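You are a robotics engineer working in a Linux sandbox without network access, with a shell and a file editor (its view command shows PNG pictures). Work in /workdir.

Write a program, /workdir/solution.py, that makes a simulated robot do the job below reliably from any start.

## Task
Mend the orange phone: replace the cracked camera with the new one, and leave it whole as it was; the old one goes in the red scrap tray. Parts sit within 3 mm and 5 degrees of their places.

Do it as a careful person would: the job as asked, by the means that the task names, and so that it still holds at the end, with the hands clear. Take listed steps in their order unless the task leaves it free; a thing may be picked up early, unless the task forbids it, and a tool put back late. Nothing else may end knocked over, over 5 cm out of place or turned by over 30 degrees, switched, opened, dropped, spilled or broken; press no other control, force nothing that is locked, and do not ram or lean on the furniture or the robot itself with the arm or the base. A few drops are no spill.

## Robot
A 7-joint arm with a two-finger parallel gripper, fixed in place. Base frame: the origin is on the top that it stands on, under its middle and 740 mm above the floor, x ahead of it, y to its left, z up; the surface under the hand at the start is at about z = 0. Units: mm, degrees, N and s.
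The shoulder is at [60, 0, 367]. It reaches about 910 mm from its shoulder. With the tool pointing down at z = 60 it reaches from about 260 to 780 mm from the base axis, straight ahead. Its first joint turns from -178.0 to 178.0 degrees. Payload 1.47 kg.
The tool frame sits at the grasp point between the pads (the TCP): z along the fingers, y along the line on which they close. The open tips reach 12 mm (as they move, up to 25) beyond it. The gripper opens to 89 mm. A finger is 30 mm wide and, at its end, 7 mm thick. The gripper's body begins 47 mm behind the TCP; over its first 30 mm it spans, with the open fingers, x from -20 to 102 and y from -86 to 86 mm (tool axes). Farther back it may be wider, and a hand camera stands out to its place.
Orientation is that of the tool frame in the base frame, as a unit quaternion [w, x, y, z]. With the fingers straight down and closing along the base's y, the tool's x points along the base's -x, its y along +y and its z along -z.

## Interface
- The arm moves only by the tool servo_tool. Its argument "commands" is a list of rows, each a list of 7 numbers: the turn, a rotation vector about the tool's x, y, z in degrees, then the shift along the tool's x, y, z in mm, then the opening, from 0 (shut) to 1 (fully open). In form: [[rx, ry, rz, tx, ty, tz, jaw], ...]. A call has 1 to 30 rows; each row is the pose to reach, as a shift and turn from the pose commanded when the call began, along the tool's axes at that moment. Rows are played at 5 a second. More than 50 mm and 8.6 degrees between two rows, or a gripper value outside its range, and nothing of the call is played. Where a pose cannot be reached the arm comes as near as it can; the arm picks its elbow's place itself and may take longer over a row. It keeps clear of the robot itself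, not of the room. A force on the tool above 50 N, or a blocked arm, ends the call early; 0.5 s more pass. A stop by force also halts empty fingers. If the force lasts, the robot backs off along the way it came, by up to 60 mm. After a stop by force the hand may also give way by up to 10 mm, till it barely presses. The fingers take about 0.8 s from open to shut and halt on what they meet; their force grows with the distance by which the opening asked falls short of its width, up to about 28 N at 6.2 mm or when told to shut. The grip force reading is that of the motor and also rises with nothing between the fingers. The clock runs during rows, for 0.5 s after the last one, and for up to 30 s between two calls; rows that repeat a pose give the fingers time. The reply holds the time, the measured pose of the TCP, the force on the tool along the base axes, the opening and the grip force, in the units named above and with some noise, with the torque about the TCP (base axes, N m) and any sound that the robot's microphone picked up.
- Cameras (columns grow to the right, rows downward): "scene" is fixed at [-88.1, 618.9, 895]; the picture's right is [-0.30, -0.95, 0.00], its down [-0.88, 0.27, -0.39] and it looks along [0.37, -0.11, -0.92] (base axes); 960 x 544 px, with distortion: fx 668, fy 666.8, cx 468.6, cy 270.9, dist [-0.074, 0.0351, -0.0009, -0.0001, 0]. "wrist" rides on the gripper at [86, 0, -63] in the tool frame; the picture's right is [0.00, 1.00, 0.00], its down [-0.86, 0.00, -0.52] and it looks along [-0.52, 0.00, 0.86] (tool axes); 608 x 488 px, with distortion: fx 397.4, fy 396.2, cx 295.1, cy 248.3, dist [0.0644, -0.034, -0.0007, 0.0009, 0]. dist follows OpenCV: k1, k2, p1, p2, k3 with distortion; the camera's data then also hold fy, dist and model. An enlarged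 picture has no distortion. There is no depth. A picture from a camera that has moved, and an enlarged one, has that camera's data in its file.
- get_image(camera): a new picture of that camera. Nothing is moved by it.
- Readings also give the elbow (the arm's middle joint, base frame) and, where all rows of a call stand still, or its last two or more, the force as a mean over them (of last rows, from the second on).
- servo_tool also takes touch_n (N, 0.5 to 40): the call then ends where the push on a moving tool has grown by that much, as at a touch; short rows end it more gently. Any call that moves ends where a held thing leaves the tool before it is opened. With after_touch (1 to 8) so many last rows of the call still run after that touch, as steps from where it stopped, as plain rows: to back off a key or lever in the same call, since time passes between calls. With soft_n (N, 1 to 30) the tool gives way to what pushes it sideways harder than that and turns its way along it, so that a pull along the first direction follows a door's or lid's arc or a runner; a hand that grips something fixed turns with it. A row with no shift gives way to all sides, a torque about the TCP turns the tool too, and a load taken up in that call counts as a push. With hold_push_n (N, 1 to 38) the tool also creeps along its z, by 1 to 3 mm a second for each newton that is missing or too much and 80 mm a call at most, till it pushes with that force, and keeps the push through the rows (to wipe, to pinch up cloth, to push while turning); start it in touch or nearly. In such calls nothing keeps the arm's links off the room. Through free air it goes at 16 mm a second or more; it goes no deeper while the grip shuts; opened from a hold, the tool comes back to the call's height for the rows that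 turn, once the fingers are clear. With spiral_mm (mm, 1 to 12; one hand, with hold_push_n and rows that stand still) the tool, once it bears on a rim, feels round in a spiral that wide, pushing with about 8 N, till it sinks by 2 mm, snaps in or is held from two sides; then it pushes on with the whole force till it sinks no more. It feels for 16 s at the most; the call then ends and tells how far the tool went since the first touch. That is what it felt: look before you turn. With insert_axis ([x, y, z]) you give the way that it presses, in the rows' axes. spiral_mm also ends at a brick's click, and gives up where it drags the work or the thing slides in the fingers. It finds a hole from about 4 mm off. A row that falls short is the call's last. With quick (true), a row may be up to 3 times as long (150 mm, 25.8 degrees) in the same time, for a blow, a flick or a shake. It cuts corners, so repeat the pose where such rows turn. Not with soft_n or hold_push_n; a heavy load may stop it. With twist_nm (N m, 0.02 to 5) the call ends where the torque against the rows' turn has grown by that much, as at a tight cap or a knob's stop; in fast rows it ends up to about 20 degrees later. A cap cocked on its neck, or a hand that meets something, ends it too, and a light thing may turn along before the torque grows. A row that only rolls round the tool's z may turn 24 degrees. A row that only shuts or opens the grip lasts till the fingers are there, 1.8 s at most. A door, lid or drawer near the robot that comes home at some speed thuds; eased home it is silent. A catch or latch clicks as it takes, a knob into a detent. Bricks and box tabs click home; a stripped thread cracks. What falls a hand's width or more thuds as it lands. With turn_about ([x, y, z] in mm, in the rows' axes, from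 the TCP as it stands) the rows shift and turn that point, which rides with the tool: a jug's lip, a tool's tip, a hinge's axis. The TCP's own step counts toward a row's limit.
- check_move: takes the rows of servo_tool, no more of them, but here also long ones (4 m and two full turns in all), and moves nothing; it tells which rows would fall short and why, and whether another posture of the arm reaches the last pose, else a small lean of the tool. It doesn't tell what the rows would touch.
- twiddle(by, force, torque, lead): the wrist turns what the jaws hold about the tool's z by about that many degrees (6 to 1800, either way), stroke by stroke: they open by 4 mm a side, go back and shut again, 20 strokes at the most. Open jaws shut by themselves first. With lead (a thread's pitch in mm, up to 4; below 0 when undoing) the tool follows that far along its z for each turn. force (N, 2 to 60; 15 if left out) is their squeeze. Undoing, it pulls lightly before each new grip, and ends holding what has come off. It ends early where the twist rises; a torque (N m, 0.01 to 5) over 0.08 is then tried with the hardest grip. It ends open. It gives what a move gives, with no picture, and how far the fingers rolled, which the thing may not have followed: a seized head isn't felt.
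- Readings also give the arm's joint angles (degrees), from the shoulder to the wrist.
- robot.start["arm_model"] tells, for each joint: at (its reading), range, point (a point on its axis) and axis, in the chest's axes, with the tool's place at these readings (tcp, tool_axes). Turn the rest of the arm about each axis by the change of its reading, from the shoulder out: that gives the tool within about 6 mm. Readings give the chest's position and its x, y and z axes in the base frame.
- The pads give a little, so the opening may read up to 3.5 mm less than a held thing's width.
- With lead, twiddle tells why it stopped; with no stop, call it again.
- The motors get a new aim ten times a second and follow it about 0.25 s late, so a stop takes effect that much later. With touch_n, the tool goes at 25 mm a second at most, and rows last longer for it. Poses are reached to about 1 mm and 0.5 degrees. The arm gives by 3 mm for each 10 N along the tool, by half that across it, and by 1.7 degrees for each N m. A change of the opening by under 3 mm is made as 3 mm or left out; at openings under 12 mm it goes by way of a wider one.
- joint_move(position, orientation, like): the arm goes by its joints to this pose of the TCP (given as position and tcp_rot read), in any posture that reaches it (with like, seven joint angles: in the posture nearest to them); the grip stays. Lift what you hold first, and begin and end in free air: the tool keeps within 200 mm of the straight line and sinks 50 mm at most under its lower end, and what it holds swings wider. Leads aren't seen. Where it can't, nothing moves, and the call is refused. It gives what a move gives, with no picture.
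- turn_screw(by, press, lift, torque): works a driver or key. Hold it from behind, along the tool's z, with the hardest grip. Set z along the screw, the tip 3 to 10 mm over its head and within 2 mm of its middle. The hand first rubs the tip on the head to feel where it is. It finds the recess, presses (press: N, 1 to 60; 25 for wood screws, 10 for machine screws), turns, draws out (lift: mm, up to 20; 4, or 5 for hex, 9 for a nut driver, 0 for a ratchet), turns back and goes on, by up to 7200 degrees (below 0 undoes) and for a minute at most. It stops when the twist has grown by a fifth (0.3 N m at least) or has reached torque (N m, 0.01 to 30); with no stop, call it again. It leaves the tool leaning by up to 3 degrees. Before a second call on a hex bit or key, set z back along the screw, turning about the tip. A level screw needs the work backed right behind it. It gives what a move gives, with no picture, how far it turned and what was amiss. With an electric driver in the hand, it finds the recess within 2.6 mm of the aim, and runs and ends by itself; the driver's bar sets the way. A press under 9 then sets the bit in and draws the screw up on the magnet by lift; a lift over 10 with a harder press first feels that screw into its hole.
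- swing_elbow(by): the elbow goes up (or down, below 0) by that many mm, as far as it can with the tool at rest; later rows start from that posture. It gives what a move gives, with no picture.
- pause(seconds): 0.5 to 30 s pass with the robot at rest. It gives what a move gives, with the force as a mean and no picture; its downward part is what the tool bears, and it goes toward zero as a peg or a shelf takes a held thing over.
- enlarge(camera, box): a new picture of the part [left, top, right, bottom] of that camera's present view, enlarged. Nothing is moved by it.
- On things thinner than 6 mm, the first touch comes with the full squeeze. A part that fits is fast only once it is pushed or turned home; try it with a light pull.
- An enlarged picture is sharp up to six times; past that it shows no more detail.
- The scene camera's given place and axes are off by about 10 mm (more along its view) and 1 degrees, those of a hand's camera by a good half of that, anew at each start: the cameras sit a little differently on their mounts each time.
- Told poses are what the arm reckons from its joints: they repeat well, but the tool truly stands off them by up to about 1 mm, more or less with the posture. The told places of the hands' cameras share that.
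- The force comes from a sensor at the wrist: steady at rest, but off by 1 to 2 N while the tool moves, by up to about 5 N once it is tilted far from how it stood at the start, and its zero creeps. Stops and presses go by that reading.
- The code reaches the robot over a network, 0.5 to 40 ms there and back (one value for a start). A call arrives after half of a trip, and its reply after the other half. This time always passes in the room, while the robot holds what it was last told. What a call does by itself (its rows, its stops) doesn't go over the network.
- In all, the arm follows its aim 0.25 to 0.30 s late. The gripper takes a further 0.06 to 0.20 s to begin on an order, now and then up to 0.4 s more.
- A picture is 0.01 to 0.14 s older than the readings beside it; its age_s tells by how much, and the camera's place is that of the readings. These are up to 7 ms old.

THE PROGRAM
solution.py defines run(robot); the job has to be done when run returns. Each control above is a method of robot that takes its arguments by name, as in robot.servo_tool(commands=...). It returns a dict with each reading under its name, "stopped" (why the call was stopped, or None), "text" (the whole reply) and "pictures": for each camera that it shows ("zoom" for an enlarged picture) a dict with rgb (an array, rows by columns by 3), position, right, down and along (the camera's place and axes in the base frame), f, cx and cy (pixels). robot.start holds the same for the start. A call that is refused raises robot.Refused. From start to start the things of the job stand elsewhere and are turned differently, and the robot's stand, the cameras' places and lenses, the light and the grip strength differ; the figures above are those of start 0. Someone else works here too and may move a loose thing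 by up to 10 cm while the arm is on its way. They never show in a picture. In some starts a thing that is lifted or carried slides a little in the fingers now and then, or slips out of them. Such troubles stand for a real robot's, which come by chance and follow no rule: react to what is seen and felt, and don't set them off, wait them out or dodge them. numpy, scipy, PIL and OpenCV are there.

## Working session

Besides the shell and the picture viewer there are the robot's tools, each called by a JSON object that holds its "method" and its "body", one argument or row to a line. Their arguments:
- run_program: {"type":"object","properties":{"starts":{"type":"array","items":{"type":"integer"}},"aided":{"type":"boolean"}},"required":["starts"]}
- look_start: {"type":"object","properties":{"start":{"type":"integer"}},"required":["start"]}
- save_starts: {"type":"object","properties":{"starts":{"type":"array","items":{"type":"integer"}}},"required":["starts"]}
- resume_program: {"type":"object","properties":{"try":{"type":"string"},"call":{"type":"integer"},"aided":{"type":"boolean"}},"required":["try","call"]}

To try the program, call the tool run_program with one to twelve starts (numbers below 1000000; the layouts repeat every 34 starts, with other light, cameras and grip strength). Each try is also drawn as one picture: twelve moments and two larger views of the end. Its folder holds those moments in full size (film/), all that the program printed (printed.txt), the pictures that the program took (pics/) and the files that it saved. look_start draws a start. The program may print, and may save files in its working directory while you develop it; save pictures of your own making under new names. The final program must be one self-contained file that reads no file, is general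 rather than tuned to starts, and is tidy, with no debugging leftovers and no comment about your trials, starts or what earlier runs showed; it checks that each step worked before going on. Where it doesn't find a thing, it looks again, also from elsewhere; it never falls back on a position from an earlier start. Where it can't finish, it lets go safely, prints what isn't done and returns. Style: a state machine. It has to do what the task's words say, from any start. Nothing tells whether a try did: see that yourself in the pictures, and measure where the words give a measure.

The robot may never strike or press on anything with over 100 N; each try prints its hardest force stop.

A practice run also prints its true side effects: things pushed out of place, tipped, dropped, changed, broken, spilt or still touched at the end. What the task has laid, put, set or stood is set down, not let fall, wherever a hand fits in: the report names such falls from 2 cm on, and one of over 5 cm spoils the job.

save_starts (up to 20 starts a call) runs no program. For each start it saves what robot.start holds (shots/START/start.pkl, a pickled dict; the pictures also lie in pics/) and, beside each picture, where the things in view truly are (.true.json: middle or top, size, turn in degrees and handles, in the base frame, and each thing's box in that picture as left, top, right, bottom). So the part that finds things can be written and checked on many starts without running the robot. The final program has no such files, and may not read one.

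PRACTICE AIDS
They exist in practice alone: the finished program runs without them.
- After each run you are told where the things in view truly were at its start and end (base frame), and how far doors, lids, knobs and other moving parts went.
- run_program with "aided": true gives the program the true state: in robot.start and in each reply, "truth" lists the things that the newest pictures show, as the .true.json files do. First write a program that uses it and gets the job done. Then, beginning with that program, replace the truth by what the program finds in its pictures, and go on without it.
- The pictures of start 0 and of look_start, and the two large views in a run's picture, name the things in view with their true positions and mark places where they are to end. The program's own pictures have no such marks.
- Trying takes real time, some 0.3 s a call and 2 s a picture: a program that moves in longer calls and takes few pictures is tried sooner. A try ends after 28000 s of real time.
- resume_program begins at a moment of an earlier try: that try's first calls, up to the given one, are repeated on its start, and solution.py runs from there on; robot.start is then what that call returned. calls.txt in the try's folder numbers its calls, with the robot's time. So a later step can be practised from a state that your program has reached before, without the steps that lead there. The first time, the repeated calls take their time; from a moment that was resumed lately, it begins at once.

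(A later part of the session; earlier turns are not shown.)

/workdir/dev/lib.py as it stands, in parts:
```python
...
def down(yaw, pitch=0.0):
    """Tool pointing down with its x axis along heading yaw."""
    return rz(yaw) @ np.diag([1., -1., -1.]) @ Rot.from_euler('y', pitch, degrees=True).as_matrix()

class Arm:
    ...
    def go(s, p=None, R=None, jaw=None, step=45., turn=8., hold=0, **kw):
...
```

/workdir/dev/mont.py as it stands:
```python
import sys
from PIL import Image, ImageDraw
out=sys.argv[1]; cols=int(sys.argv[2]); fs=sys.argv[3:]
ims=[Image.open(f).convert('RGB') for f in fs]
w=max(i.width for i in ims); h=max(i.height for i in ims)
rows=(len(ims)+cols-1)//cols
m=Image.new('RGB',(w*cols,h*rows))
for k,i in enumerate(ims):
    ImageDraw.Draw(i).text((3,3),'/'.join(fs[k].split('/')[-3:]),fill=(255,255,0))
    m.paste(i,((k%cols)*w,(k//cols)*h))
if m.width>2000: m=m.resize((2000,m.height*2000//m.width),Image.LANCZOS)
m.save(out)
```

```bash
cd /workdir; cat >> dev/lib.py <<'EOF'
def tip(w):
    return float(np.interp(w,[0,12,18,27,36,44,52.8,61.9,76.1,88.8],[24.5,25.2,25.3,25.05,24.5,23.7,22.5,20.8,16.8,12.2]))
def truth(r,*names):
    for t in r['truth']:
        if t['name'] in ('round cell','repair leaflet','contact plate','charger board','scrap tray','red scrap tray'): continue
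        if not names or t['name'] in names: print('   ',{k:v for k,v in t.items() if k!='box'})
def brief(r):
    extra=[l for l in r['text'].split('\n') if l.split(':')[0] not in r and not l.startswith('stopped in')]
    extra+=[f'{k}={r[k]}' for k in r if k not in ('stopped','text','time_s','position','tcp_rot','contact_force','ft_torque','width','gripper_force','joint angles','elbow',"joints allow a turn about the tool's z of",'chest position','chest axes','truth','pictures','mean force')]
    return f"t={r['time_s']} p={r['position']} F={r.get('mean force',r['contact_force'])} T={r['ft_torque']} w={r['width']} g={r['gripper_force']} {(r['stopped'] or '')[:70]} {extra or ''}"
EOF
cat > dev/e1.py <<'EOF'
def run(robot):
    a=Arm(robot)
    def lay(x,y,z):
        a.go([a.p[0],a.p[1],95]); a.go([x,y,95]); a.go([x,y,z+6])
        r=a.go([x,y,z-6],step=2,touch_n=3); print('lay',brief(r))
    r=a.go([220,520,150],down(180))
    r=a.go([220,520,70],jaw=0.82)
    r=a.go([220,520,47]); r=a.go(jaw=0.0,hold=3); print(brief(r))
    r=a.go([220,520,57],step=2); print(brief(r))
    lay(220,325,24)
    r=a.go(jaw=0.8,hold=2); print(brief(r))
    r=a.go([220,325,100]); r=robot.get_image(camera='wrist'); truth(r)
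    r=a.go([220,520,100]); r=robot.get_image(camera='wrist'); truth(r)
    r=a.go([220,520,70],jaw=0.78)
    r=a.go([220,520,49]); r=a.go(jaw=0.0,hold=3); print(brief(r))
    for dz in (1,2,3,4,5,6,8,12):
        r=a.go([220,520,49+dz],hold=2); print(dz,brief(r))
    lay(220,410,27)
    r=a.go(jaw=0.78,hold=2); print(brief(r))
    r=a.go([220,410,100]); r=robot.get_image(camera='wrist'); truth(r)
    r=a.go([250,520,80]); r=robot.get_image(camera='wrist'); truth(r)
    r=robot.enlarge(camera='wrist',box=[200,150,400,330])
    r=a.go([255,520,80],down(90)); r=robot.get_image(camera='wrist')
    r=robot.enlarge(camera='wrist',box=[200,150,400,330])
    r=a.go([255,520,65],down(90,-30)); 
    r=robot.enlarge(camera='wrist',box=[200,150,400,330])
    r=a.go([255,520,80],down(180))
EOF
cat dev/lib.py dev/e1.py > solution.py
```

```text
(no output)
```

{"method": "run_program", "body": {
  "starts": [0],
  "aided": true
}}

```text
start 0: the program ran to its end; ended at 46 s after 41 calls; force stops 0; side effects: none; picture: runs/005_start0/film.png
truly, at the start (base frame, mm): opened chassis middle [220.0, 520.0, 23.0], turned -90.0 degrees; rear shell middle [220.0, 520.0, 30.0], turned -90.0 degrees; new camera middle [312.0, 568.0, 2.0], turned 46.0 degrees; bumper case middle [220.0, 520.0, 31.0], turned -90.0 degrees; red scrap tray top [275.0, 665.0, 4.0], turned -90.0 degrees; round cell middle [185.0, 130.0, 35.0], turned -90.0 degrees; round cell middle [237.0, 130.0, 35.0], turned -40.0 degrees
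truly, at the end (base frame, mm): opened chassis middle [220.0, 520.0, 23.0], turned -90.0 degrees; customer board middle [257.0, 520.0, 26.0], turned -90.0 degrees; lower board middle [172.0, 520.0, 26.0], turned -90.0 degrees; fitted battery middle [209.0, 520.0, 28.0], turned -90.0 degrees; lens bracket middle [268.0, 520.0, 30.0], turned -90.0 degrees; top shield middle [257.0, 520.0, 29.0], turned -90.0 degrees; speaker box middle [172.0, 520.0, 29.0], turned -90.0 degrees; rear shell middle [219.0, 410.0, 7.0], turned -90.0 degrees; new camera middle [312.0, 568.0, 2.0], turned 46.0 degrees; second camera middle [268.0, 520.0, 29.0], turned -90.0 degrees; third camera middle [268.0, 506.0, 29.0], turned -90.0 degrees; chip can middle [245.0, 532.0, 29.0], turned -90.0 degrees; sim reader middle [246.0, 508.0, 29.0], turned -90.0 degrees; bumper case middle [220.0, 326.0, 8.0], turned -90.0 degrees; cracked camera middle [268.0, 535.0, 29.0], turned -90.0 degrees; red scrap tray top [275.0, 665.0, 4.0], turned -90.0 degrees
, 'centre': [245.0, 532.0, 29.0], 'size': [18.0, 11.0, 4.0], 'yaw': -90.0, 'tilt': 0, 'foot_top_z': [27.0, 31.0]}
    {'name': 'sim reader', 'centre': [246.0, 508.0, 29.0], 'size': [15.0, 11.0, 4.0], 'yaw': -90.0, 'tilt': 0, 'foot_top_z': [27.0, 31.0]}
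    {'name': 'bumper case', 'centre': [220.0, 326.0, 8.0], 'size': [62.0, 125.0, 11.0], 'yaw': -90.0, 'tilt': 0, 'foot_top_z': [2.0, 13.0]}
    {'name': 'cracked camera', 'centre': [268.0, 535.0, 29.0], 'size': [13.0, 13.0, 5.0], 'yaw': -90.0, 'tilt': 0, 'foot_top_z': [27.0, 31.0]}
    {'name': 'opened chassis', 'centre': [220.0, 520.0, 23.0], 'size': [58.0, 121.0, 6.0], 'yaw': -90.0, 'tilt': 0, 'foot_top_z': [20.0, 27.0]}
    {'name': 'customer board', 'centre': [257.0, 520.0, 26.0], 'size': [49.0, 38.0, 4.0], 'yaw': -90.0, 'tilt': 0, 'foot_top_z': [24.0, 28.0]}
    {'name': 'fitted battery', 'centre': [209.0, 520.0, 28.0], 'size': [49.0, 54.0, 8.0], 'yaw': -90.0, 'tilt': 0, 'foot_top_z': [24.0, 32.0]}
    {'name': 'lens bracket', 'centre': [268.0, 520.0, 30.0], 'size': [48.0, 14.0, 6.0], 'yaw': -90.0, 'tilt': 0, 'foot_top_z': [27.0, 33.0]}
    {'name': 'top shield', 'centre': [257.0, 520.0, 29.0], 'size': [54.0, 38.0, 9.0], 'yaw': -90.0, 'tilt': 0, 'foot_top_z': [24.0, 34.0]}
    {'name': 'speaker box', 'centre': [172.0, 520.0, 29.0], 'size': [54.0, 17.0, 9.0], 'yaw': -90.0, 'tilt': 0, 'foot_top_z': [24.0, 34.0]}
    {'name': 'rear shell', 'centre': [219.0, 410.0, 7.0], 'size': [58.0, 121.0, 11.0], 'yaw': -90.0, 'tilt': 0, 'foot_top_z': [2.0, 13.0]}
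    {'name': 'new camera', 'centre': [312.0, 568.0, 2.0], 'size': [13.0, 13.0, 5.0], 'yaw': 46.0, 'tilt': 0, 'foot_top_z': [0.0, 5.0]}
    {'name': 'second camera', 'centre': [268.0, 520.0, 29.0], 'size': [11.0, 11.0, 5.0], 'yaw': -90.0, 'tilt': 0, 'foot_top_z': [27.0, 31.0]}
    {'name': 'third camera', 'centre': [268.0, 506.0, 29.0], 'size': [9.0, 9.0, 5.0], 'yaw': -90.0, 'tilt': 0, 'foot_top_z': [27.0, 31.0]}
    {'name': 'chip can', 'centre': [245.0, 532.0, 29.0], 'size': [18.0, 11.0, 4.0], 'yaw': -90.0, 'tilt': 0, 'foot_top_z': [27.0, 31.0]}
    {'name': 'sim reader', 'centre': [246.0, 508.0, 29.0], 'size': [15.0, 11.0, 4.0], 'yaw': -90.0, 'tilt': 0, 'foot_top_z': [27.0, 31.0]}
    {'name': 'bumper case', 'centre': [220.0, 326.0, 8.0], 'size': [62.0, 125.0, 11.0], 'yaw': -90.0, 'tilt': 0, 'foot_top_z': [2.0, 13.0]}
    {'name': 'cracked camera', 'centre': [268.0, 535.0, 29.0], 'size': [13.0, 13.0, 5.0], 'yaw': -90.0, 'tilt': 0, 'foot_top_z': [27.0, 31.0]}
```

```bash
cd /workdir; cat runs/005_start0/printed.txt | cut -c1-220; P=runs/005_start0/pics; python3 dev/mont.py /tmp/b.png 3 $(ls $P/*.png | tail -8); tail -1 runs/005_start0/calls.txt
```

```text
t=7.1 p=[219.6, 520.0, 47.5] F=[0.01, 0.2, 0.23] T=[-0.01, 0.0, 0.01] w=61.7 g=27.9  
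t=8.7 p=[219.9, 520.2, 56.5] F=[-0.3, 0.2, 0.0] T=[-0.03, -0.06, 0.0] w=61.7 g=27.8  ['heard=pop']
lay t=13.7 p=[220.1, 325.5, 24.2] F=[-0.5, 0.5, 0.4] T=[-0.03, -0.09, 0.01] w=61.7 g=27.9 stopped in row 5: the force on the tool changed by as much as was aske ["stopped in row 5=the force on the tool changed by as much
t=15.1 p=[220.1, 325.5, 24.2] F=[-0.37, 0.39, 0.04] T=[-0.05, -0.05, 0.0] w=70.8 g=0.1  
    {'name': 'rear shell', 'centre': [220.0, 520.0, 30.0], 'size': [58.0, 121.0, 11.0], 'yaw': -90.0, 'tilt': 0, 'foot_top_z': [24.0, 35.0]}
    {'name': 'new camera', 'centre': [312.0, 568.0, 2.0], 'size': [13.0, 13.0, 5.0], 'yaw': 46.0, 'tilt': 0, 'foot_top_z': [0.0, 5.0]}
    {'name': 'bumper case', 'centre': [220.0, 326.0, 8.0], 'size': [62.0, 125.0, 11.0], 'yaw': -90.0, 'tilt': 0, 'foot_top_z': [2.0, 13.0]}
    {'name': 'opened chassis', 'centre': [220.0, 520.0, 23.0], 'size': [58.0, 121.0, 6.0], 'yaw': -90.0, 'tilt': 0, 'foot_top_z': [20.0, 27.0]}
    {'name': 'rear shell', 'centre': [220.0, 520.0, 30.0], 'size': [58.0, 121.0, 11.0], 'yaw': -90.0, 'tilt': 0, 'foot_top_z': [24.0, 35.0]}
    {'name': 'new camera', 'centre': [312.0, 568.0, 2.0], 'size': [13.0, 13.0, 5.0], 'yaw': 46.0, 'tilt': 0, 'foot_top_z': [0.0, 5.0]}
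    {'name': 'bumper case', 'centre': [220.0, 326.0, 8.0], 'size': [62.0, 125.0, 11.0], 'yaw': -90.0, 'tilt': 0, 'foot_top_z': [2.0, 13.0]}
t=21.2 p=[221.1, 520.2, 48.4] F=[0.06, 0.79, 0.24] T=[-0.04, -0.01, 0.0] w=58.1 g=27.9  
1 t=22.3 p=[221.1, 520.2, 48.4] F=[0.24, 1.57, -0.8] T=[-0.04, -0.03, 0.01] w=58.1 g=27.0  
2 t=23.5 p=[221.1, 520.2, 48.4] F=[0.43, 2.27, -3.75] T=[-0.02, -0.03, 0.0] w=58.1 g=27.3  
3 t=24.6 p=[220.8, 520.0, 51.8] F=[-0.53, -0.18, 0.35] T=[-0.05, -0.05, 0.01] w=58.1 g=27.5  ['heard=pop']
4 t=25.8 p=[220.7, 519.8, 52.5] F=[-0.27, 0.29, -0.08] T=[-0.03, -0.03, 0.0] w=58.1 g=27.7  
5 t=26.9 p=[221.0, 519.8, 53.7] F=[0.05, 0.27, -0.16] T=[-0.04, 0.01, 0.01] w=58.1 g=27.5  
6 t=28.1 p=[220.9, 519.9, 54.5] F=[-0.13, 0.33, -0.14] T=[-0.07, -0.02, 0.0] w=58.1 g=28.0  
8 t=29.2 p=[220.8, 519.8, 56.4] F=[-0.05, -0.01, -0.13] T=[0.01, 0.01, 0.0] w=58.1 g=27.9  
12 t=30.4 p=[220.8, 519.8, 60.2] F=[-0.22, 0.14, -0.24] T=[-0.05, -0.02, 0.01] w=58.1 g=27.9  
lay t=34.9 p=[220.2, 409.1, 26.3] F=[-0.1, 0.3, 0.2] T=[-0.01, -0.02, 0.01] w=58.1 g=27.9 stopped in row 5: the force on the tool changed by as much as was aske ["stopped in row 5=the force on the tool changed by as much
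t=36.3 p=[220.6, 410.1, 26.3] F=[-0.16, 0.04, -0.15] T=[0.01, -0.02, 0.01] w=69.1 g=0.0  
    {'name': 'opened chassis', 'centre': [220.0, 520.0, 23.0], 'size': [58.0, 121.0, 6.0], 'yaw': -90.0, 'tilt': 0, 'foot_top_z': [20.0, 27.0]}
    {'name': 'customer board', 'centre': [257.0, 520.0, 26.0], 'size': [49.0, 38.0, 4.0], 'yaw': -90.0, 'tilt': 0, 'foot_top_z': [24.0, 28.0]}
    {'name': 'lower board', 'centre': [172.0, 520.0, 26.0], 'size': [49.0, 17.0, 4.0], 'yaw': -90.0, 'tilt': 0, 'foot_top_z': [24.0, 28.0]}
    {'name': 'fitted battery', 'centre': [209.0, 520.0, 28.0], 'size': [49.0, 54.0, 8.0], 'yaw': -90.0, 'tilt': 0, 'foot_top_z': [24.0, 32.0]}
    {'name': 'lens bracket', 'centre': [268.0, 520.0, 30.0], 'size': [48.0, 14.0, 6.0], 'yaw': -90.0, 'tilt': 0, 'foot_top_z': [27.0, 33.0]}
    {'name': 'top shield', 'centre': [257.0, 520.0, 29.0], 'size': [54.0, 38.0, 9.0], 'yaw': -90.0, 'tilt': 0, 'foot_top_z': [24.0, 34.0]}
    {'name': 'speaker box', 'centre': [172.0, 520.0, 29.0], 'size': [54.0, 17.0, 9.0], 'yaw': -90.0, 'tilt': 0, 'foot_top_z': [24.0, 34.0]}
    {'name': 'rear shell', 'centre': [219.0, 410.0, 7.0], 'size': [58.0, 121.0, 11.0], 'yaw': -90.0, 'tilt': 0, 'foot_top_z': [2.0, 13.0]}
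    {'name': 'new camera', 'centre': [312.0, 568.0, 2.0], 'size': [13.0, 13.0, 5.0], 'yaw': 46.0, 'tilt': 0, 'foot_top_z': [0.0, 5.0]}
    {'name': 'second camera', 'centre': [268.0, 520.0, 29.0], 'size': [11.0, 11.0, 5.0], 'yaw': -90.0, 'tilt': 0, 'foot_top_z': [27.0, 31.0]}
    {'name': 'third camera', 'centre': [268.0, 506.0, 29.0], 'size': [9.0, 9.0, 5.0], 'yaw': -90.0, 'tilt': 0, 'foot_top_z': [27.0, 31.0]}
    {'name': 'chip can', 'centre': [245.0, 532.0, 29.0], 'size': [18.0, 11.0, 4.0], 'yaw': -90.0, 'tilt': 0, 'foot_top_z': [27.0, 31.0]}
    {'name': 'sim reader', 'centre': [246.0, 508.0, 29.0], 'size': [15.0, 11.0, 4.0], 'yaw': -90.0, 'tilt': 0, 'foot_top_z': [27.0, 31.0]}
    {'name': 'bumper case', 'centre': [220.0, 326.0, 8.0], 'size': [62.0, 125.0, 11.0], 'yaw': -90.0, 'tilt': 0, 'foot_top_z': [2.0, 13.0]}
    {'name': 'cracked camera', 'centre': [268.0, 535.0, 29.0], 'size': [13.0, 13.0, 5.0], 'yaw': -90.0, 'tilt': 0, 'foot_top_z': [27.0, 31.0]}
    {'name': 'opened chassis', 'centre': [220.0, 520.0, 23.0], 'size': [58.0, 121.0, 6.0], 'yaw': -90.0, 'tilt': 0, 'foot_top_z': [20.0, 27.0]}
    {'name': 'customer board', 'centre': [257.0, 520.0, 26.0], 'size': [49.0, 38.0, 4.0], 'yaw': -90.0, 'tilt': 0, 'foot_top_z': [24.0, 28.0]}
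    {'name': 'fitted battery', 'centre': [209.0, 520.0, 28.0], 'size': [49.0, 54.0, 8.0], 'yaw': -90.0, 'tilt': 0, 'foot_top_z': [24.0, 32.0]}
    {'name': 'lens bracket', 'centre': [268.0, 520.0, 30.0], 'size': [48.0, 14.0, 6.0], 'yaw': -90.0, 'tilt': 0, 'foot_top_z': [27.0, 33.0]}
    {'name': 'top shield', 'centre': [257.0, 520.0, 29.0], 'size': [54.0, 38.0, 9.0], 'yaw': -90.0, 'tilt': 0, 'foot_top_z': [24.0, 34.0]}
    {'name': 'speaker box', 'centre': [172.0, 520.0, 29.0], 'size': [54.0, 17.0, 9.0], 'yaw': -90.0, 'tilt': 0, 'foot_top_z': [24.0, 34.0]}
    {'name': 'rear shell', 'centre': [219.0, 410.0, 7.0], 'size': [58.0, 121.0, 11.0], 'yaw': -90.0, 'tilt': 0, 'foot_top_z': [2.0, 13.0]}
    {'name': 'new camera', 'centre': [312.0, 568.0, 2.0], 'size': [13.0, 13.0, 5.0], 'yaw': 46.0, 'tilt': 0, 'foot_top_z': [0.0, 5.0]}
    {'name': 'second camera', 'centre': [268.0, 520.0, 29.0], 'size': [11.0, 11.0, 5.0], 'yaw': -90.0, 'tilt': 0, 'foot_top_z': [27.0, 31.0]}
    {'name': 'third camera', 'centre': [268.0, 506.0, 29.0], 'size': [9.0, 9.0, 5.0], 'yaw': -90.0, 'tilt': 0, 'foot_top_z': [27.0, 31.0]}
    {'name': 'chip can', 'centre': [245.0, 532.0, 29.0], 'size': [18.0, 11.0, 4.0], 'yaw': -90.0, 'tilt': 0, 'foot_top_z': [27.0, 31.0]}
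    {'name': 'sim reader', 'centre': [246.0, 508.0, 29.0], 'size': [15.0, 11.0, 4.0], 'yaw': -90.0, 'tilt': 0, 'foot_top_z': [27.0, 31.0]}
    {'name': 'bumper case', 'centre': [220.0, 326.0, 8.0], 'size': [62.0, 125.0, 11.0], 'yaw': -90.0, 'tilt': 0, 'foot_top_z': [2.0, 13.0]}
    {'name': 'cracked camera', 'centre': [268.0, 535.0, 29.0], 'size': [13.0, 13.0, 5.0], 'yaw': -90.0, 'tilt': 0, 'foot_top_z': [27.0, 31.0]}
41 46.0 s servo_tool
```

View /tmp/b.png

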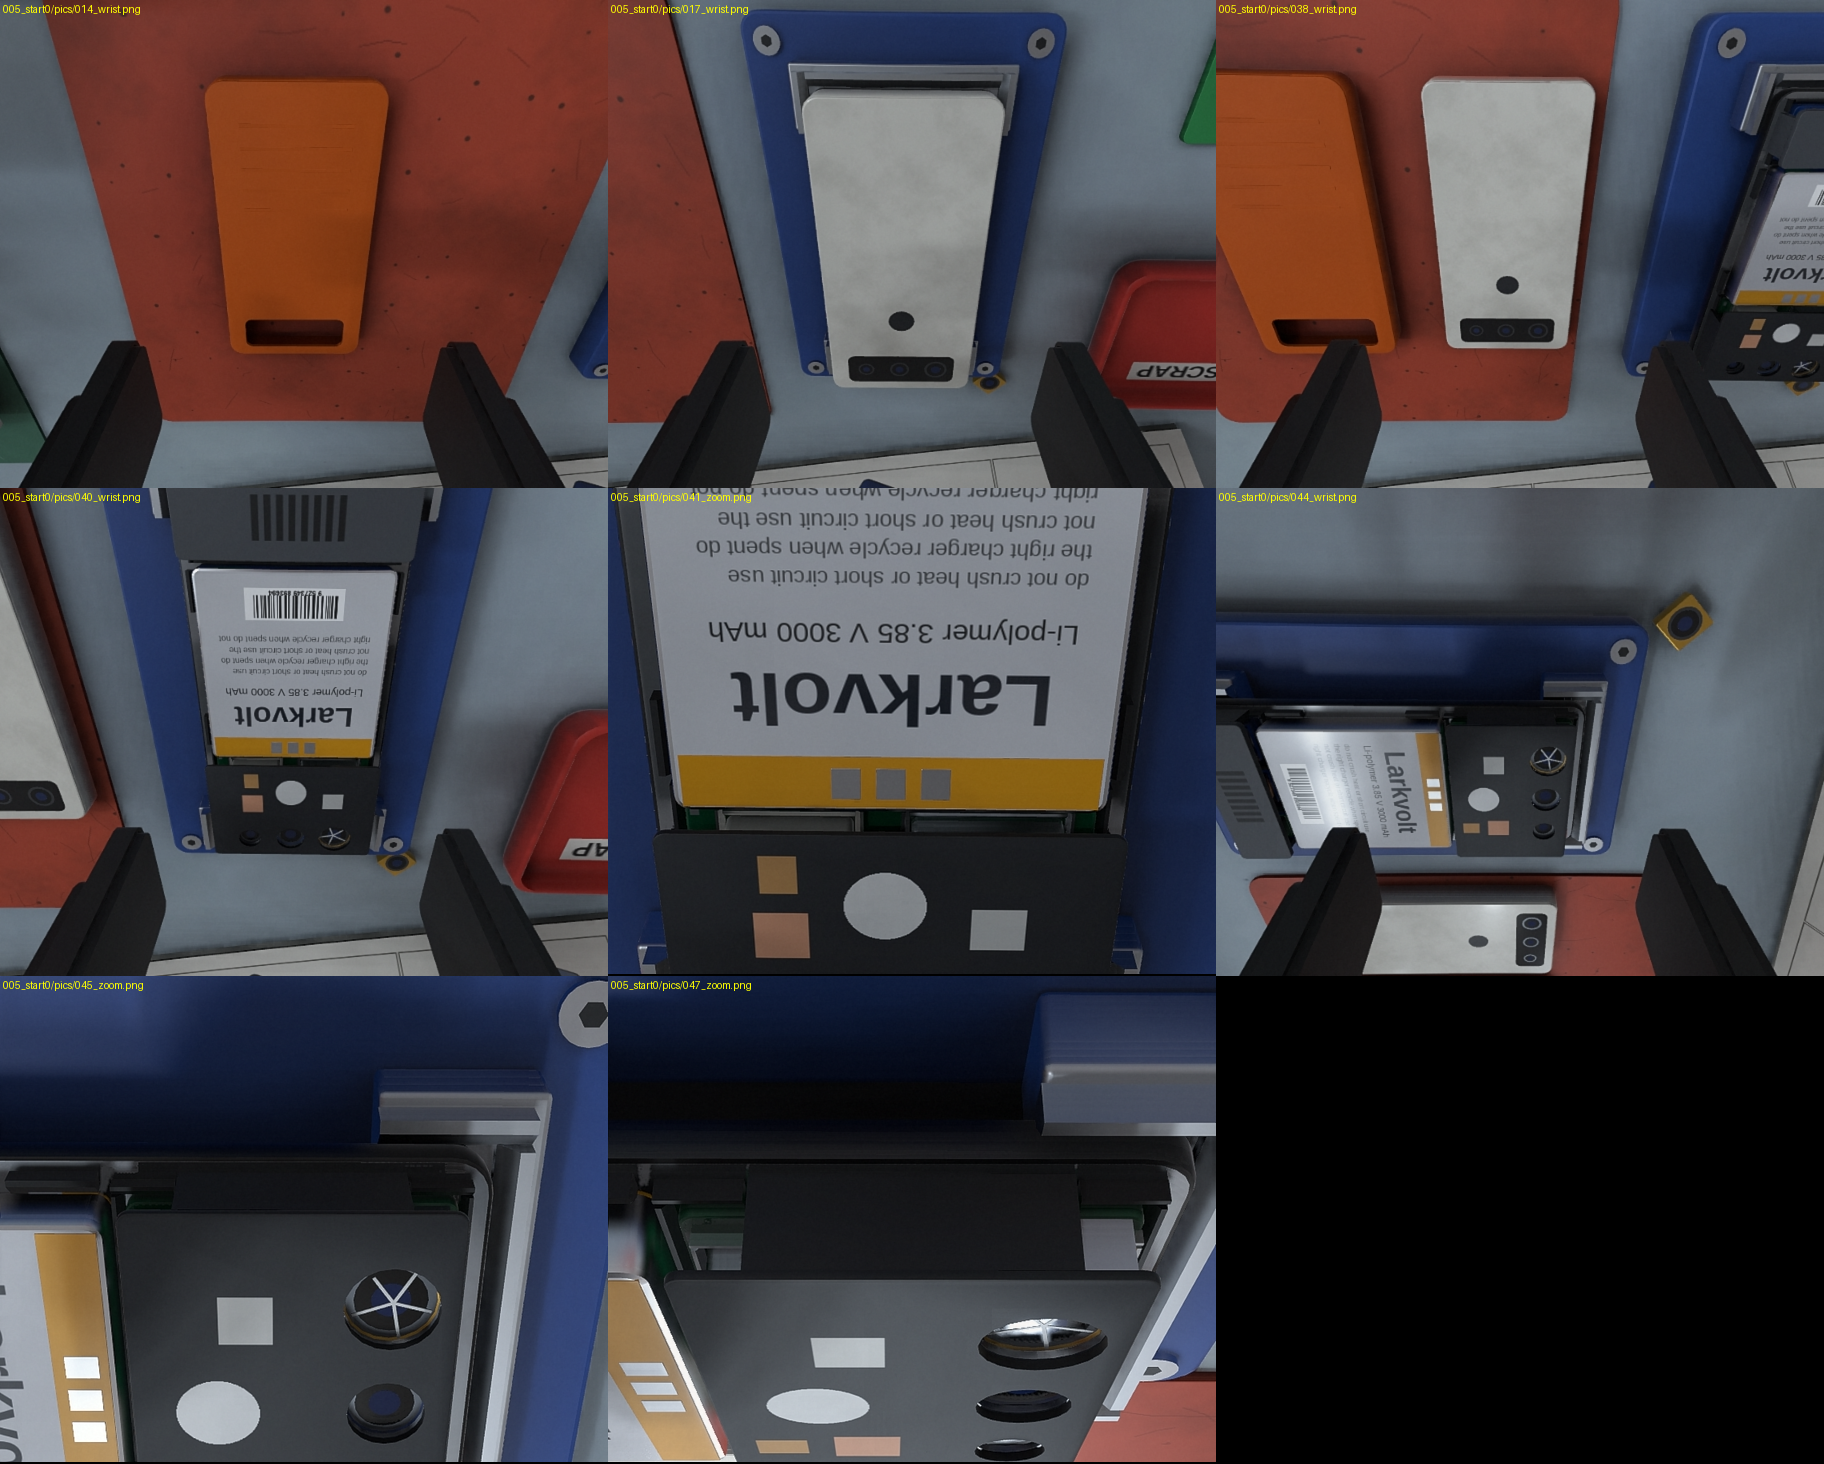

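```bash
cd /workdir; cat >> dev/lib.py <<'EOF'
def brief(r):
    f=r.get('mean force',r['contact_force'])
    return f"t={r['time_s']} p={r['position']} F={f} T={r['ft_torque']} w={r['width']} g={r['gripper_force']} {(r['stopped'] or '')[:60]} {r.get('heard','')}"
def truth(r,*names):
    for t in r['truth']:
        if t['name'] in names: print('   ',t['name'],t['centre'],t['yaw'],t['tilt'],t['foot_top_z'])
def zoom_at(robot,r,P,half):
    c=r['pictures']['wrist']; d=np.array(P)-c['position']
    u=c['cx']+c['f']*(d@c['right'])/(d@c['along']); v=c['cy']+c['f']*(d@c['down'])/(d@c['along'])
    h=half*c['f']/(d@c['along'])
    return robot.enlarge(camera='wrist',box=[int(max(0,u-h)),int(max(0,v-0.8*h)),int(min(607,u+h)),int(min(487,v+0.8*h))])
def look(robot,P,half):
    r=robot.get_image(camera='wrist'); zoom_at(robot,r,P,half); return r
EOF
cat > dev/e1.py <<'EOF'
def run(robot):
    a=Arm(robot)
    def lay(x,y,z):
        a.go([a.p[0],a.p[1],95]); a.go([x,y,95]); a.go([x,y,z+6])
        r=a.go([x,y,z-6],step=2,touch_n=3); print('lay',brief(r))
    def pull(x,y,z,w):
        r=a.go([x,y,70],jaw=(w+9)/88.8)
        r=a.go([x,y,z+tip(w)],step=3,touch_n=4); print(brief(r)); r=a.go(jaw=0.0,hold=3); print(brief(r))
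        z=a.p[2]
        for dz in (1,2,3,4,5,8):
            r=a.go([x,y,z+dz],hold=2); print(dz,brief(r))
        r=a.go([x,y,z+30]); r=look(robot,[x,y,58],35); return r
    r=pull(257,520,28.5,54); truth(r,'top shield','lens bracket')
    lay(120,500,27)
    r=a.go(jaw=0.72,hold=2); r=a.go([120,500,80]); r=look(robot,[120,500,8],35); truth(r,'top shield')
    r=a.go([280,520,80]); r=look(robot,[268,520,30],35)
    r=a.go([268,520,70],down(90,-20)); r=look(robot,[268,530,30],25); r=a.go([268,520,80],down(180));
    r=pull(268,520,28.5,48); truth(r,'top shield','lens bracket','cracked camera')
    lay(70,500,25)
    r=a.go(jaw=0.66,hold=2); r=a.go([70,500,80]); r=look(robot,[70,500,5],35); truth(r,'lens bracket')
    r=a.go([280,520,80]); r=look(robot,[268,520,30],35)
    r=a.go([268,520,70],down(90,-20)); r=look(robot,[268,530,30],25); r=a.go([268,520,80],down(90));
    r=look(robot,[268,530,30],25)
EOF
cat dev/lib.py dev/e1.py > solution.py
```

```text
(no output)
```

{"method": "resume_program", "body": {
  "try": "005_start0",
  "call": 41,
  "aided": true
}}

```text
start 0: the program ran to its end; ended at 106 s after 56 calls; force stops 0; side effects: none; picture: runs/006_start0/film.png
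truly, at the start (base frame, mm): opened chassis middle [220.0, 520.0, 23.0], turned -90.0 degrees; rear shell middle [220.0, 520.0, 30.0], turned -90.0 degrees; new camera middle [312.0, 568.0, 2.0], turned 46.0 degrees; bumper case middle [220.0, 520.0, 31.0], turned -90.0 degrees; red scrap tray top [275.0, 665.0, 4.0], turned -90.0 degrees; round cell middle [185.0, 130.0, 35.0], turned -90.0 degrees; round cell middle [237.0, 130.0, 35.0], turned -40.0 degrees
truly, at the end (base frame, mm): opened chassis middle [220.0, 520.0, 23.0], turned -90.0 degrees; customer board middle [257.0, 520.0, 26.0], turned -90.0 degrees; lower board middle [172.0, 520.0, 26.0], turned -90.0 degrees; fitted battery middle [209.0, 520.0, 28.0], turned -90.0 degrees; lens bracket middle [70.0, 501.0, 3.0], turned -90.0 degrees; top shield middle [120.0, 500.0, 5.0], turned -90.0 degrees; speaker box middle [172.0, 520.0, 29.0], turned -90.0 degrees; rear shell middle [219.0, 410.0, 7.0], turned -90.0 degrees; new camera middle [312.0, 568.0, 2.0], turned 46.0 degrees; second camera middle [268.0, 520.0, 29.0], turned -90.0 degrees; third camera middle [268.0, 506.0, 29.0], turned -90.0 degrees; chip can middle [245.0, 532.0, 29.0], turned -90.0 degrees; sim reader middle [246.0, 508.0, 29.0], turned -90.0 degrees; usb socket middle [172.0, 520.0, 29.0], turned -90.0 degrees; audio jack middle [172.0, 503.0, 29.0], turned -90.0 degrees; bumper case middle [220.0, 326.0, 8.0], turned -90.0 degrees
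t=49.2 p=[257.7, 520.0, 50.3] F=[-0.2, 0.3, 0.1] T=[-0.04, -0.03, 0.01] w=63.1 g=0.1  
t=51.0 p=[257.7, 520.0, 50.5] F=[-0.28, 0.12, 0.15] T=[-0.04, -0.03, 0.01] w=54.0 g=27.9  
1 t=52.9 p=[257.9, 519.8, 52.3] F=[-0.05, 0.91, -0.31] T=[0.01, -0.07, 0.0] w=54.0 g=27.8  pop
2 t=54.8 p=[258.0, 520.0, 52.2] F=[-0.36, 0.17, 0.15] T=[-0.02, -0.05, 0.0] w=54.0 g=27.5  
3 t=55.9 p=[257.8, 520.1, 53.4] F=[-0.21, 0.27, 0.06] T=[-0.04, -0.02, 0.0] w=54.0 g=27.8  
4 t=57.1 p=[257.9, 520.2, 54.2] F=[-0.03, 0.14, 0.08] T=[0.0, 0.0, 0.0] w=54.0 g=27.7  
5 t=58.2 p=[258.0, 520.2, 54.9] F=[-0.18, 0.11, 0.26] T=[-0.03, -0.04, -0.01] w=54.0 g=27.8  
8 t=59.4 p=[257.9, 520.1, 58.1] F=[-0.1, 0.19, 0.16] T=[-0.02, -0.01, 0.0] w=54.0 g=27.6  
    lens bracket [268.0, 520.0, 30.0] -90.0 0 [27.0, 33.0]
    top shield [257.0, 519.0, 59.0] -90.0 0 [55.0, 64.0]
lay t=65.2 p=[120.7, 500.0, 26.1] F=[-0.1, 0.3, 0.8] T=[-0.09, -0.02, 0.01] w=54.0 g=27.8 stopped in row 5: the force on the tool changed by as much a 
    top shield [120.0, 500.0, 5.0] -90.0 0 [0.0, 9.0]
t=78.3 p=[268.3, 519.5, 51.4] F=[0.5, -0.4, 0.1] T=[0.06, 0.04, 0.0] w=57.1 g=0.1  
t=80.0 p=[268.0, 520.1, 51.8] F=[0.02, 0.47, 0.12] T=[-0.06, 0.01, 0.01] w=48.0 g=27.7  
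1 t=82.0 p=[268.1, 520.2, 53.8] F=[0.24, 1.1, -0.37] T=[-0.04, -0.01, 0.0] w=48.0 g=27.9  pop
2 t=83.9 p=[268.1, 520.2, 53.6] F=[-0.13, 0.36, -0.08] T=[-0.06, -0.05, 0.0] w=48.0 g=27.7  
3 t=85.0 p=[268.0, 520.0, 54.5] F=[-0.22, 0.53, -0.04] T=[-0.09, -0.03, 0.0] w=48.0 g=27.8  
4 t=86.2 p=[268.3, 520.0, 55.6] F=[-0.34, 0.37, -0.02] T=[-0.06, -0.05, 0.0] w=48.0 g=27.7  
5 t=87.3 p=[268.2, 520.0, 56.7] F=[-0.36, 0.08, -0.21] T=[0.0, -0.06, 0.0] w=48.0 g=27.6  
8 t=88.5 p=[268.1, 519.9, 59.5] F=[-0.2, 0.26, 0.02] T=[-0.03, -0.04, 0.0] w=48.0 g=27.4  
    lens bracket [268.0, 520.0, 59.0] -90.0 0 [57.0, 62.0]
    cracked camera [268.0, 535.0, 29.0] -90.0 0 [27.0, 31.0]
lay t=95.8 p=[70.2, 500.4, 25.0] F=[-0.1, 0.3, 0.9] T=[-0.07, -0.01, 0.0] w=48.0 g=27.5 stopped in row 5: the force on the tool changed by as much a 
    lens bracket [70.0, 501.0, 3.0] -90.0 0 [0.0, 6.0]
```

```bash
cd /workdir; R=$(ls -d runs/* | tail -1); echo $R; cat $R/printed.txt | cut -c1-220; P=$R/pics; python3 dev/mont.py /tmp/b.png 3 $(ls $P/*zoom.png | tail -9); tail -1 $R/calls.txt
```

```text
runs/006_start0
t=49.2 p=[257.7, 520.0, 50.3] F=[-0.2, 0.3, 0.1] T=[-0.04, -0.03, 0.01] w=63.1 g=0.1  
t=51.0 p=[257.7, 520.0, 50.5] F=[-0.28, 0.12, 0.15] T=[-0.04, -0.03, 0.01] w=54.0 g=27.9  
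1 t=52.9 p=[257.9, 519.8, 52.3] F=[-0.05, 0.91, -0.31] T=[0.01, -0.07, 0.0] w=54.0 g=27.8  pop
2 t=54.8 p=[258.0, 520.0, 52.2] F=[-0.36, 0.17, 0.15] T=[-0.02, -0.05, 0.0] w=54.0 g=27.5  
3 t=55.9 p=[257.8, 520.1, 53.4] F=[-0.21, 0.27, 0.06] T=[-0.04, -0.02, 0.0] w=54.0 g=27.8  
4 t=57.1 p=[257.9, 520.2, 54.2] F=[-0.03, 0.14, 0.08] T=[0.0, 0.0, 0.0] w=54.0 g=27.7  
5 t=58.2 p=[258.0, 520.2, 54.9] F=[-0.18, 0.11, 0.26] T=[-0.03, -0.04, -0.01] w=54.0 g=27.8  
8 t=59.4 p=[257.9, 520.1, 58.1] F=[-0.1, 0.19, 0.16] T=[-0.02, -0.01, 0.0] w=54.0 g=27.6  
    lens bracket [268.0, 520.0, 30.0] -90.0 0 [27.0, 33.0]
    top shield [257.0, 519.0, 59.0] -90.0 0 [55.0, 64.0]
lay t=65.2 p=[120.7, 500.0, 26.1] F=[-0.1, 0.3, 0.8] T=[-0.09, -0.02, 0.01] w=54.0 g=27.8 stopped in row 5: the force on the tool changed by as much a 
    top shield [120.0, 500.0, 5.0] -90.0 0 [0.0, 9.0]
t=78.3 p=[268.3, 519.5, 51.4] F=[0.5, -0.4, 0.1] T=[0.06, 0.04, 0.0] w=57.1 g=0.1  
t=80.0 p=[268.0, 520.1, 51.8] F=[0.02, 0.47, 0.12] T=[-0.06, 0.01, 0.01] w=48.0 g=27.7  
1 t=82.0 p=[268.1, 520.2, 53.8] F=[0.24, 1.1, -0.37] T=[-0.04, -0.01, 0.0] w=48.0 g=27.9  pop
2 t=83.9 p=[268.1, 520.2, 53.6] F=[-0.13, 0.36, -0.08] T=[-0.06, -0.05, 0.0] w=48.0 g=27.7  
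3 t=85.0 p=[268.0, 520.0, 54.5] F=[-0.22, 0.53, -0.04] T=[-0.09, -0.03, 0.0] w=48.0 g=27.8  
4 t=86.2 p=[268.3, 520.0, 55.6] F=[-0.34, 0.37, -0.02] T=[-0.06, -0.05, 0.0] w=48.0 g=27.7  
5 t=87.3 p=[268.2, 520.0, 56.7] F=[-0.36, 0.08, -0.21] T=[0.0, -0.06, 0.0] w=48.0 g=27.6  
8 t=88.5 p=[268.1, 519.9, 59.5] F=[-0.2, 0.26, 0.02] T=[-0.03, -0.04, 0.0] w=48.0 g=27.4  
    lens bracket [268.0, 520.0, 59.0] -90.0 0 [57.0, 62.0]
    cracked camera [268.0, 535.0, 29.0] -90.0 0 [27.0, 31.0]
lay t=95.8 p=[70.2, 500.4, 25.0] F=[-0.1, 0.3, 0.9] T=[-0.07, -0.01, 0.0] w=48.0 g=27.5 stopped in row 5: the force on the tool changed by as much a 
    lens bracket [70.0, 501.0, 3.0] -90.0 0 [0.0, 6.0]
97 105.9 s enlarge
```

View /tmp/b.png

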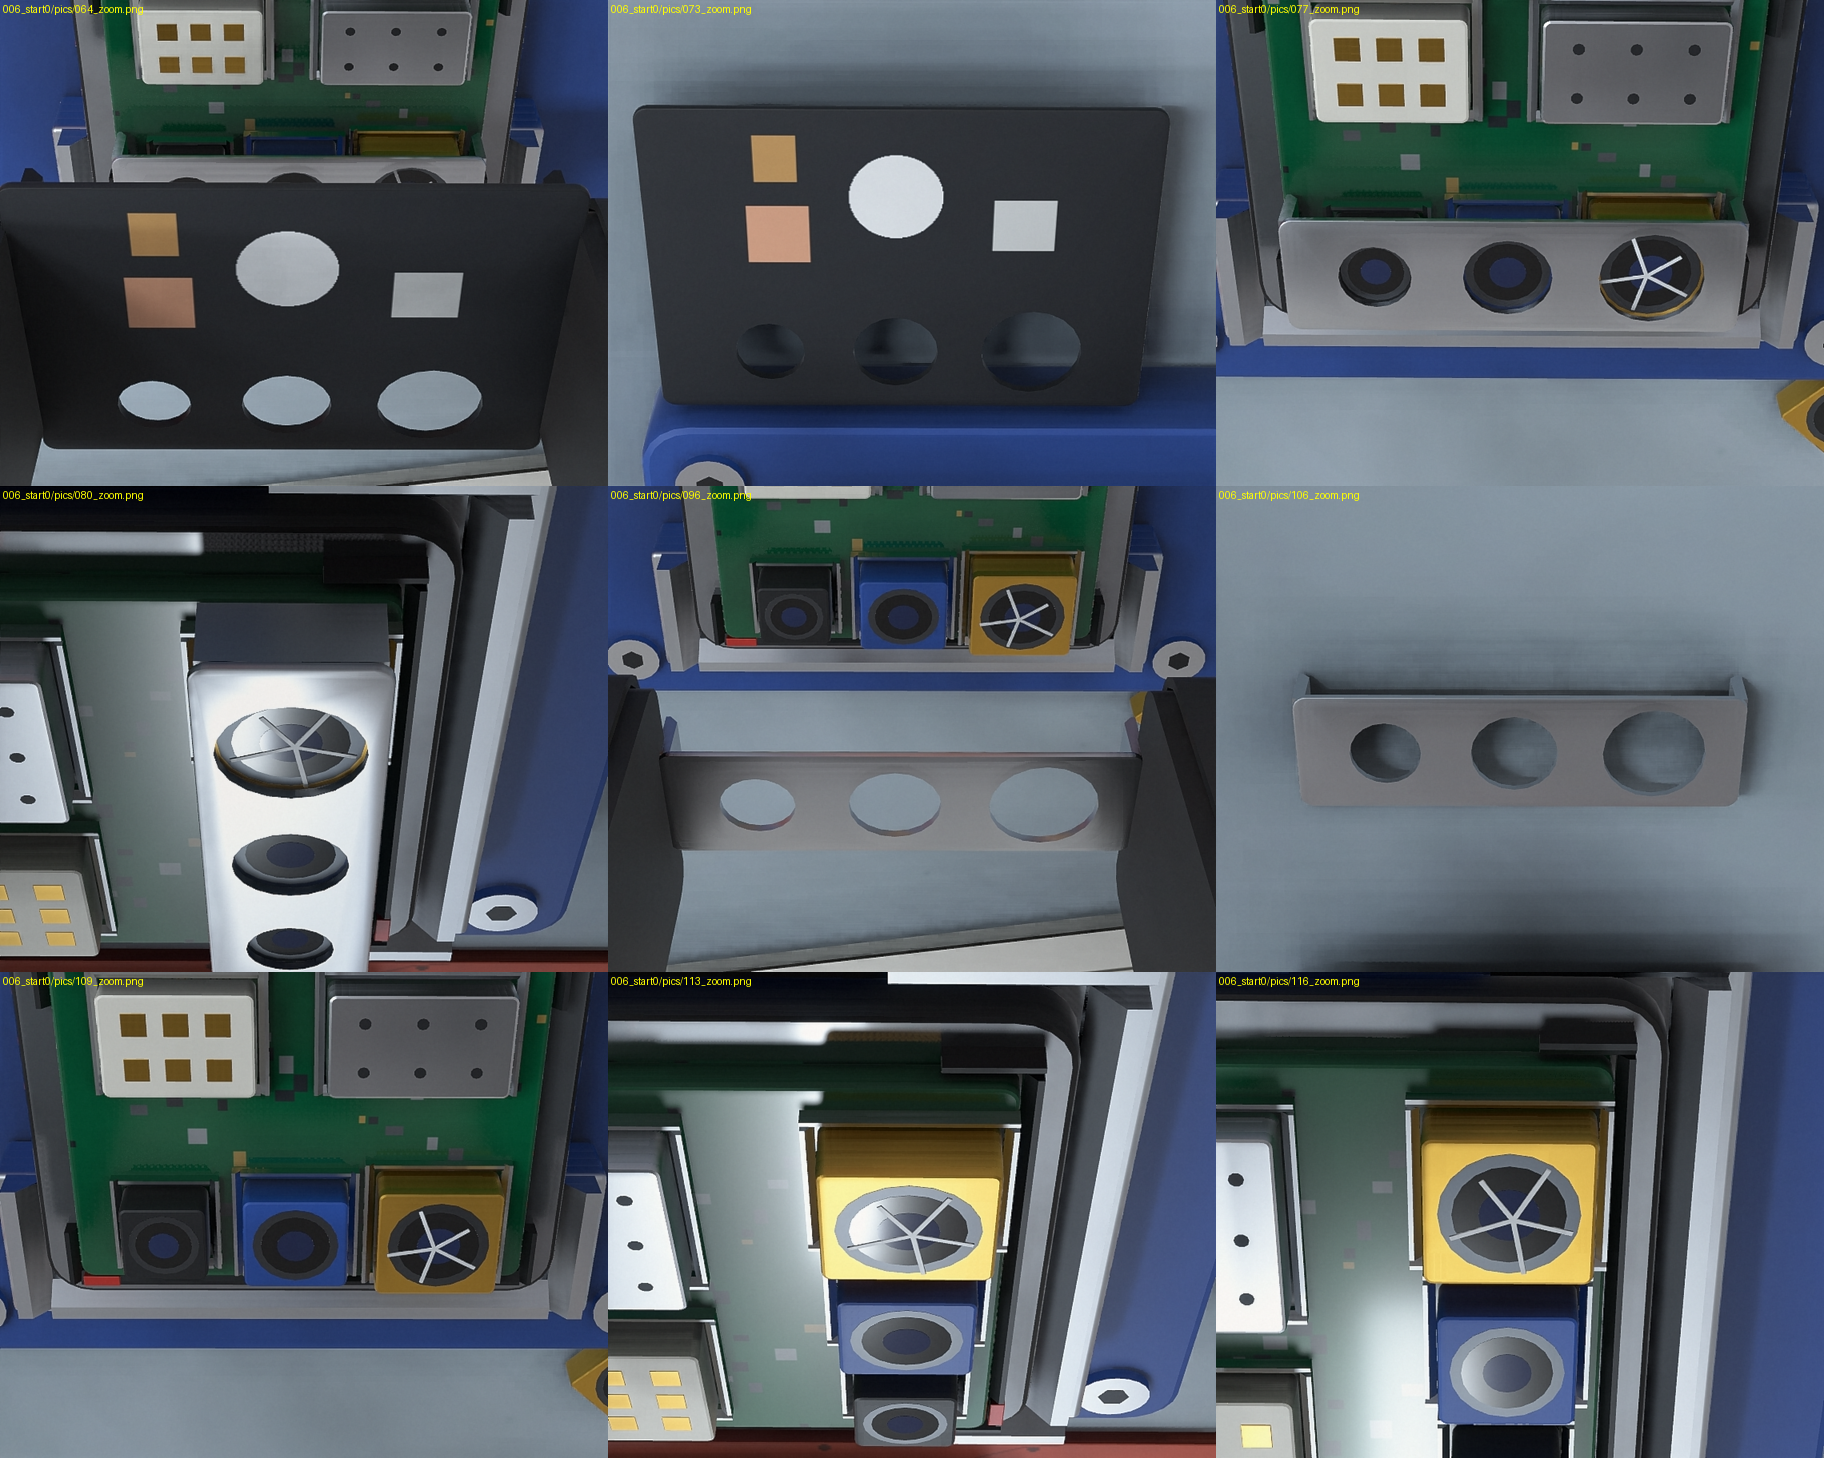

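```bash
cd /workdir; cat > dev/e1.py <<'EOF'
def run(robot):
    a=Arm(robot)
    x,y=268,542
    r=a.go([x,y,65],down(90),jaw=17.5/88.8,hold=2); print(brief(r)); look(robot,[268,535,31],20)
    r=a.go([x,y,28.8+25.3],step=2,touch_n=3); print(brief(r)); look(robot,[268,535,31],20)
    r=a.go(jaw=0.0,hold=3); print(brief(r))
    z=a.p[2]
    for dz in (1,2,3,4,8):
        r=a.go([x,y,z+dz],hold=2); print(dz,brief(r))
    r=a.go([x,y,z+20]); r=look(robot,[268,535,45],20); truth(r,'cracked camera','second camera')
    a.go([x,y,90]); a.go([275,665,90]); a.go([275,665,35]); r=a.go([275,665,20],step=2,touch_n=3); print(brief(r))
    r=a.go(jaw=0.25,hold=2); r=a.go([275,665,80]); r=look(robot,[275,660,5],20); truth(r,'cracked camera')
    r=a.go([268,510,80],jaw=1); r=look(robot,[268,535,28],14)
    for yaw in (136,226,46):
        r=a.go([312,568,70],down(yaw)); r=look(robot,[312,568,3],14)
    r=a.go([312,568,100],down(90))
EOF
cat dev/lib.py dev/e1.py > solution.py
```

```text
(no output)
```

{"method": "resume_program", "body": {
  "try": "006_start0",
  "call": 97,
  "aided": true
}}

```text
start 0: the program ran to its end; ended at 136 s after 36 calls; force stops 0; side effects: none; picture: runs/007_start0/film.png
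truly, at the start (base frame, mm): opened chassis middle [220.0, 520.0, 23.0], turned -90.0 degrees; rear shell middle [220.0, 520.0, 30.0], turned -90.0 degrees; new camera middle [312.0, 568.0, 2.0], turned 46.0 degrees; bumper case middle [220.0, 520.0, 31.0], turned -90.0 degrees; red scrap tray top [275.0, 665.0, 4.0], turned -90.0 degrees; round cell middle [185.0, 130.0, 35.0], turned -90.0 degrees; round cell middle [237.0, 130.0, 35.0], turned -40.0 degrees
truly, at the end (base frame, mm): opened chassis middle [220.0, 520.0, 23.0], turned -90.0 degrees; customer board middle [257.0, 520.0, 26.0], turned -90.0 degrees; lower board middle [172.0, 520.0, 26.0], turned -90.0 degrees; fitted battery middle [209.0, 520.0, 28.0], turned -90.0 degrees; lens bracket middle [70.0, 501.0, 3.0], turned -90.0 degrees; top shield middle [120.0, 500.0, 5.0], turned -90.0 degrees; speaker box middle [172.0, 520.0, 29.0], turned -90.0 degrees; rear shell middle [219.0, 410.0, 7.0], turned -90.0 degrees; new camera middle [312.0, 568.0, 2.0], turned 46.0 degrees; second camera middle [268.0, 520.0, 29.0], turned -90.0 degrees; third camera middle [268.0, 506.0, 29.0], turned -90.0 degrees; chip can middle [245.0, 532.0, 29.0], turned -90.0 degrees; sim reader middle [246.0, 508.0, 29.0], turned -90.0 degrees; bumper case middle [220.0, 326.0, 8.0], turned -90.0 degrees; cracked camera middle [268.0, 535.0, 29.0], turned -90.0 degrees; red scrap tray top [286.0, 665.0, 4.0], turned -90.0 degrees
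t=107.1 p=[268.2, 541.7, 65.2] F=[-0.32, 0.62, -0.38] T=[-0.08, -0.03, 0.0] w=17.5 g=0.1  
t=108.9 p=[268.0, 542.3, 54.7] F=[0.0, 0.4, 0.2] T=[-0.06, -0.01, 0.01] w=17.5 g=0.2  
t=110.8 p=[268.1, 542.8, 55.7] F=[0.11, 0.65, 2.06] T=[-0.02, -0.02, 0.0] w=0.0 g=22.4  
1 t=111.9 p=[268.0, 542.8, 55.6] F=[0.26, 0.96, 2.59] T=[-0.05, -0.02, 0.01] w=0.0 g=22.2  
2 t=113.3 p=[267.8, 542.3, 55.8] F=[-0.01, 0.06, 0.95] T=[-0.06, -0.01, 0.0] w=0.0 g=22.6 stopped in row 3: the held thing left the tool; the commande 
3 t=114.4 p=[268.1, 542.2, 56.8] F=[0.18, 0.29, 0.02] T=[-0.04, 0.01, -0.01] w=0.0 g=22.7  
4 t=115.5 p=[268.0, 542.1, 57.8] F=[0.01, 0.3, 0.04] T=[-0.05, -0.01, 0.0] w=0.0 g=23.1  
8 t=116.7 p=[267.9, 541.5, 62.2] F=[-0.23, 0.18, -0.15] T=[-0.03, -0.05, 0.0] w=0.0 g=22.1  
    second camera [268.0, 520.0, 29.0] -90.0 0 [27.0, 31.0]
    cracked camera [268.0, 535.0, 29.0] -90.0 0 [27.0, 31.0]
t=122.4 p=[274.9, 664.5, 28.4] F=[0.2, 0.1, 0.7] T=[-0.03, -0.02, 0.0] w=0.0 g=23.4 stopped in row 6: the force on the tool changed by as much a 
    cracked camera [268.0, 535.0, 29.0] -90.0 0 [27.0, 31.0]
```

```bash
cd /workdir; R=$(ls -d runs/* | tail -1); echo $R; P=$R/pics; python3 dev/mont.py /tmp/b.png 3 $(ls $P/*zoom.png | tail -8); tail -1 $R/calls.txt
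```

```text
runs/007_start0
133 135.9 s servo_tool
```

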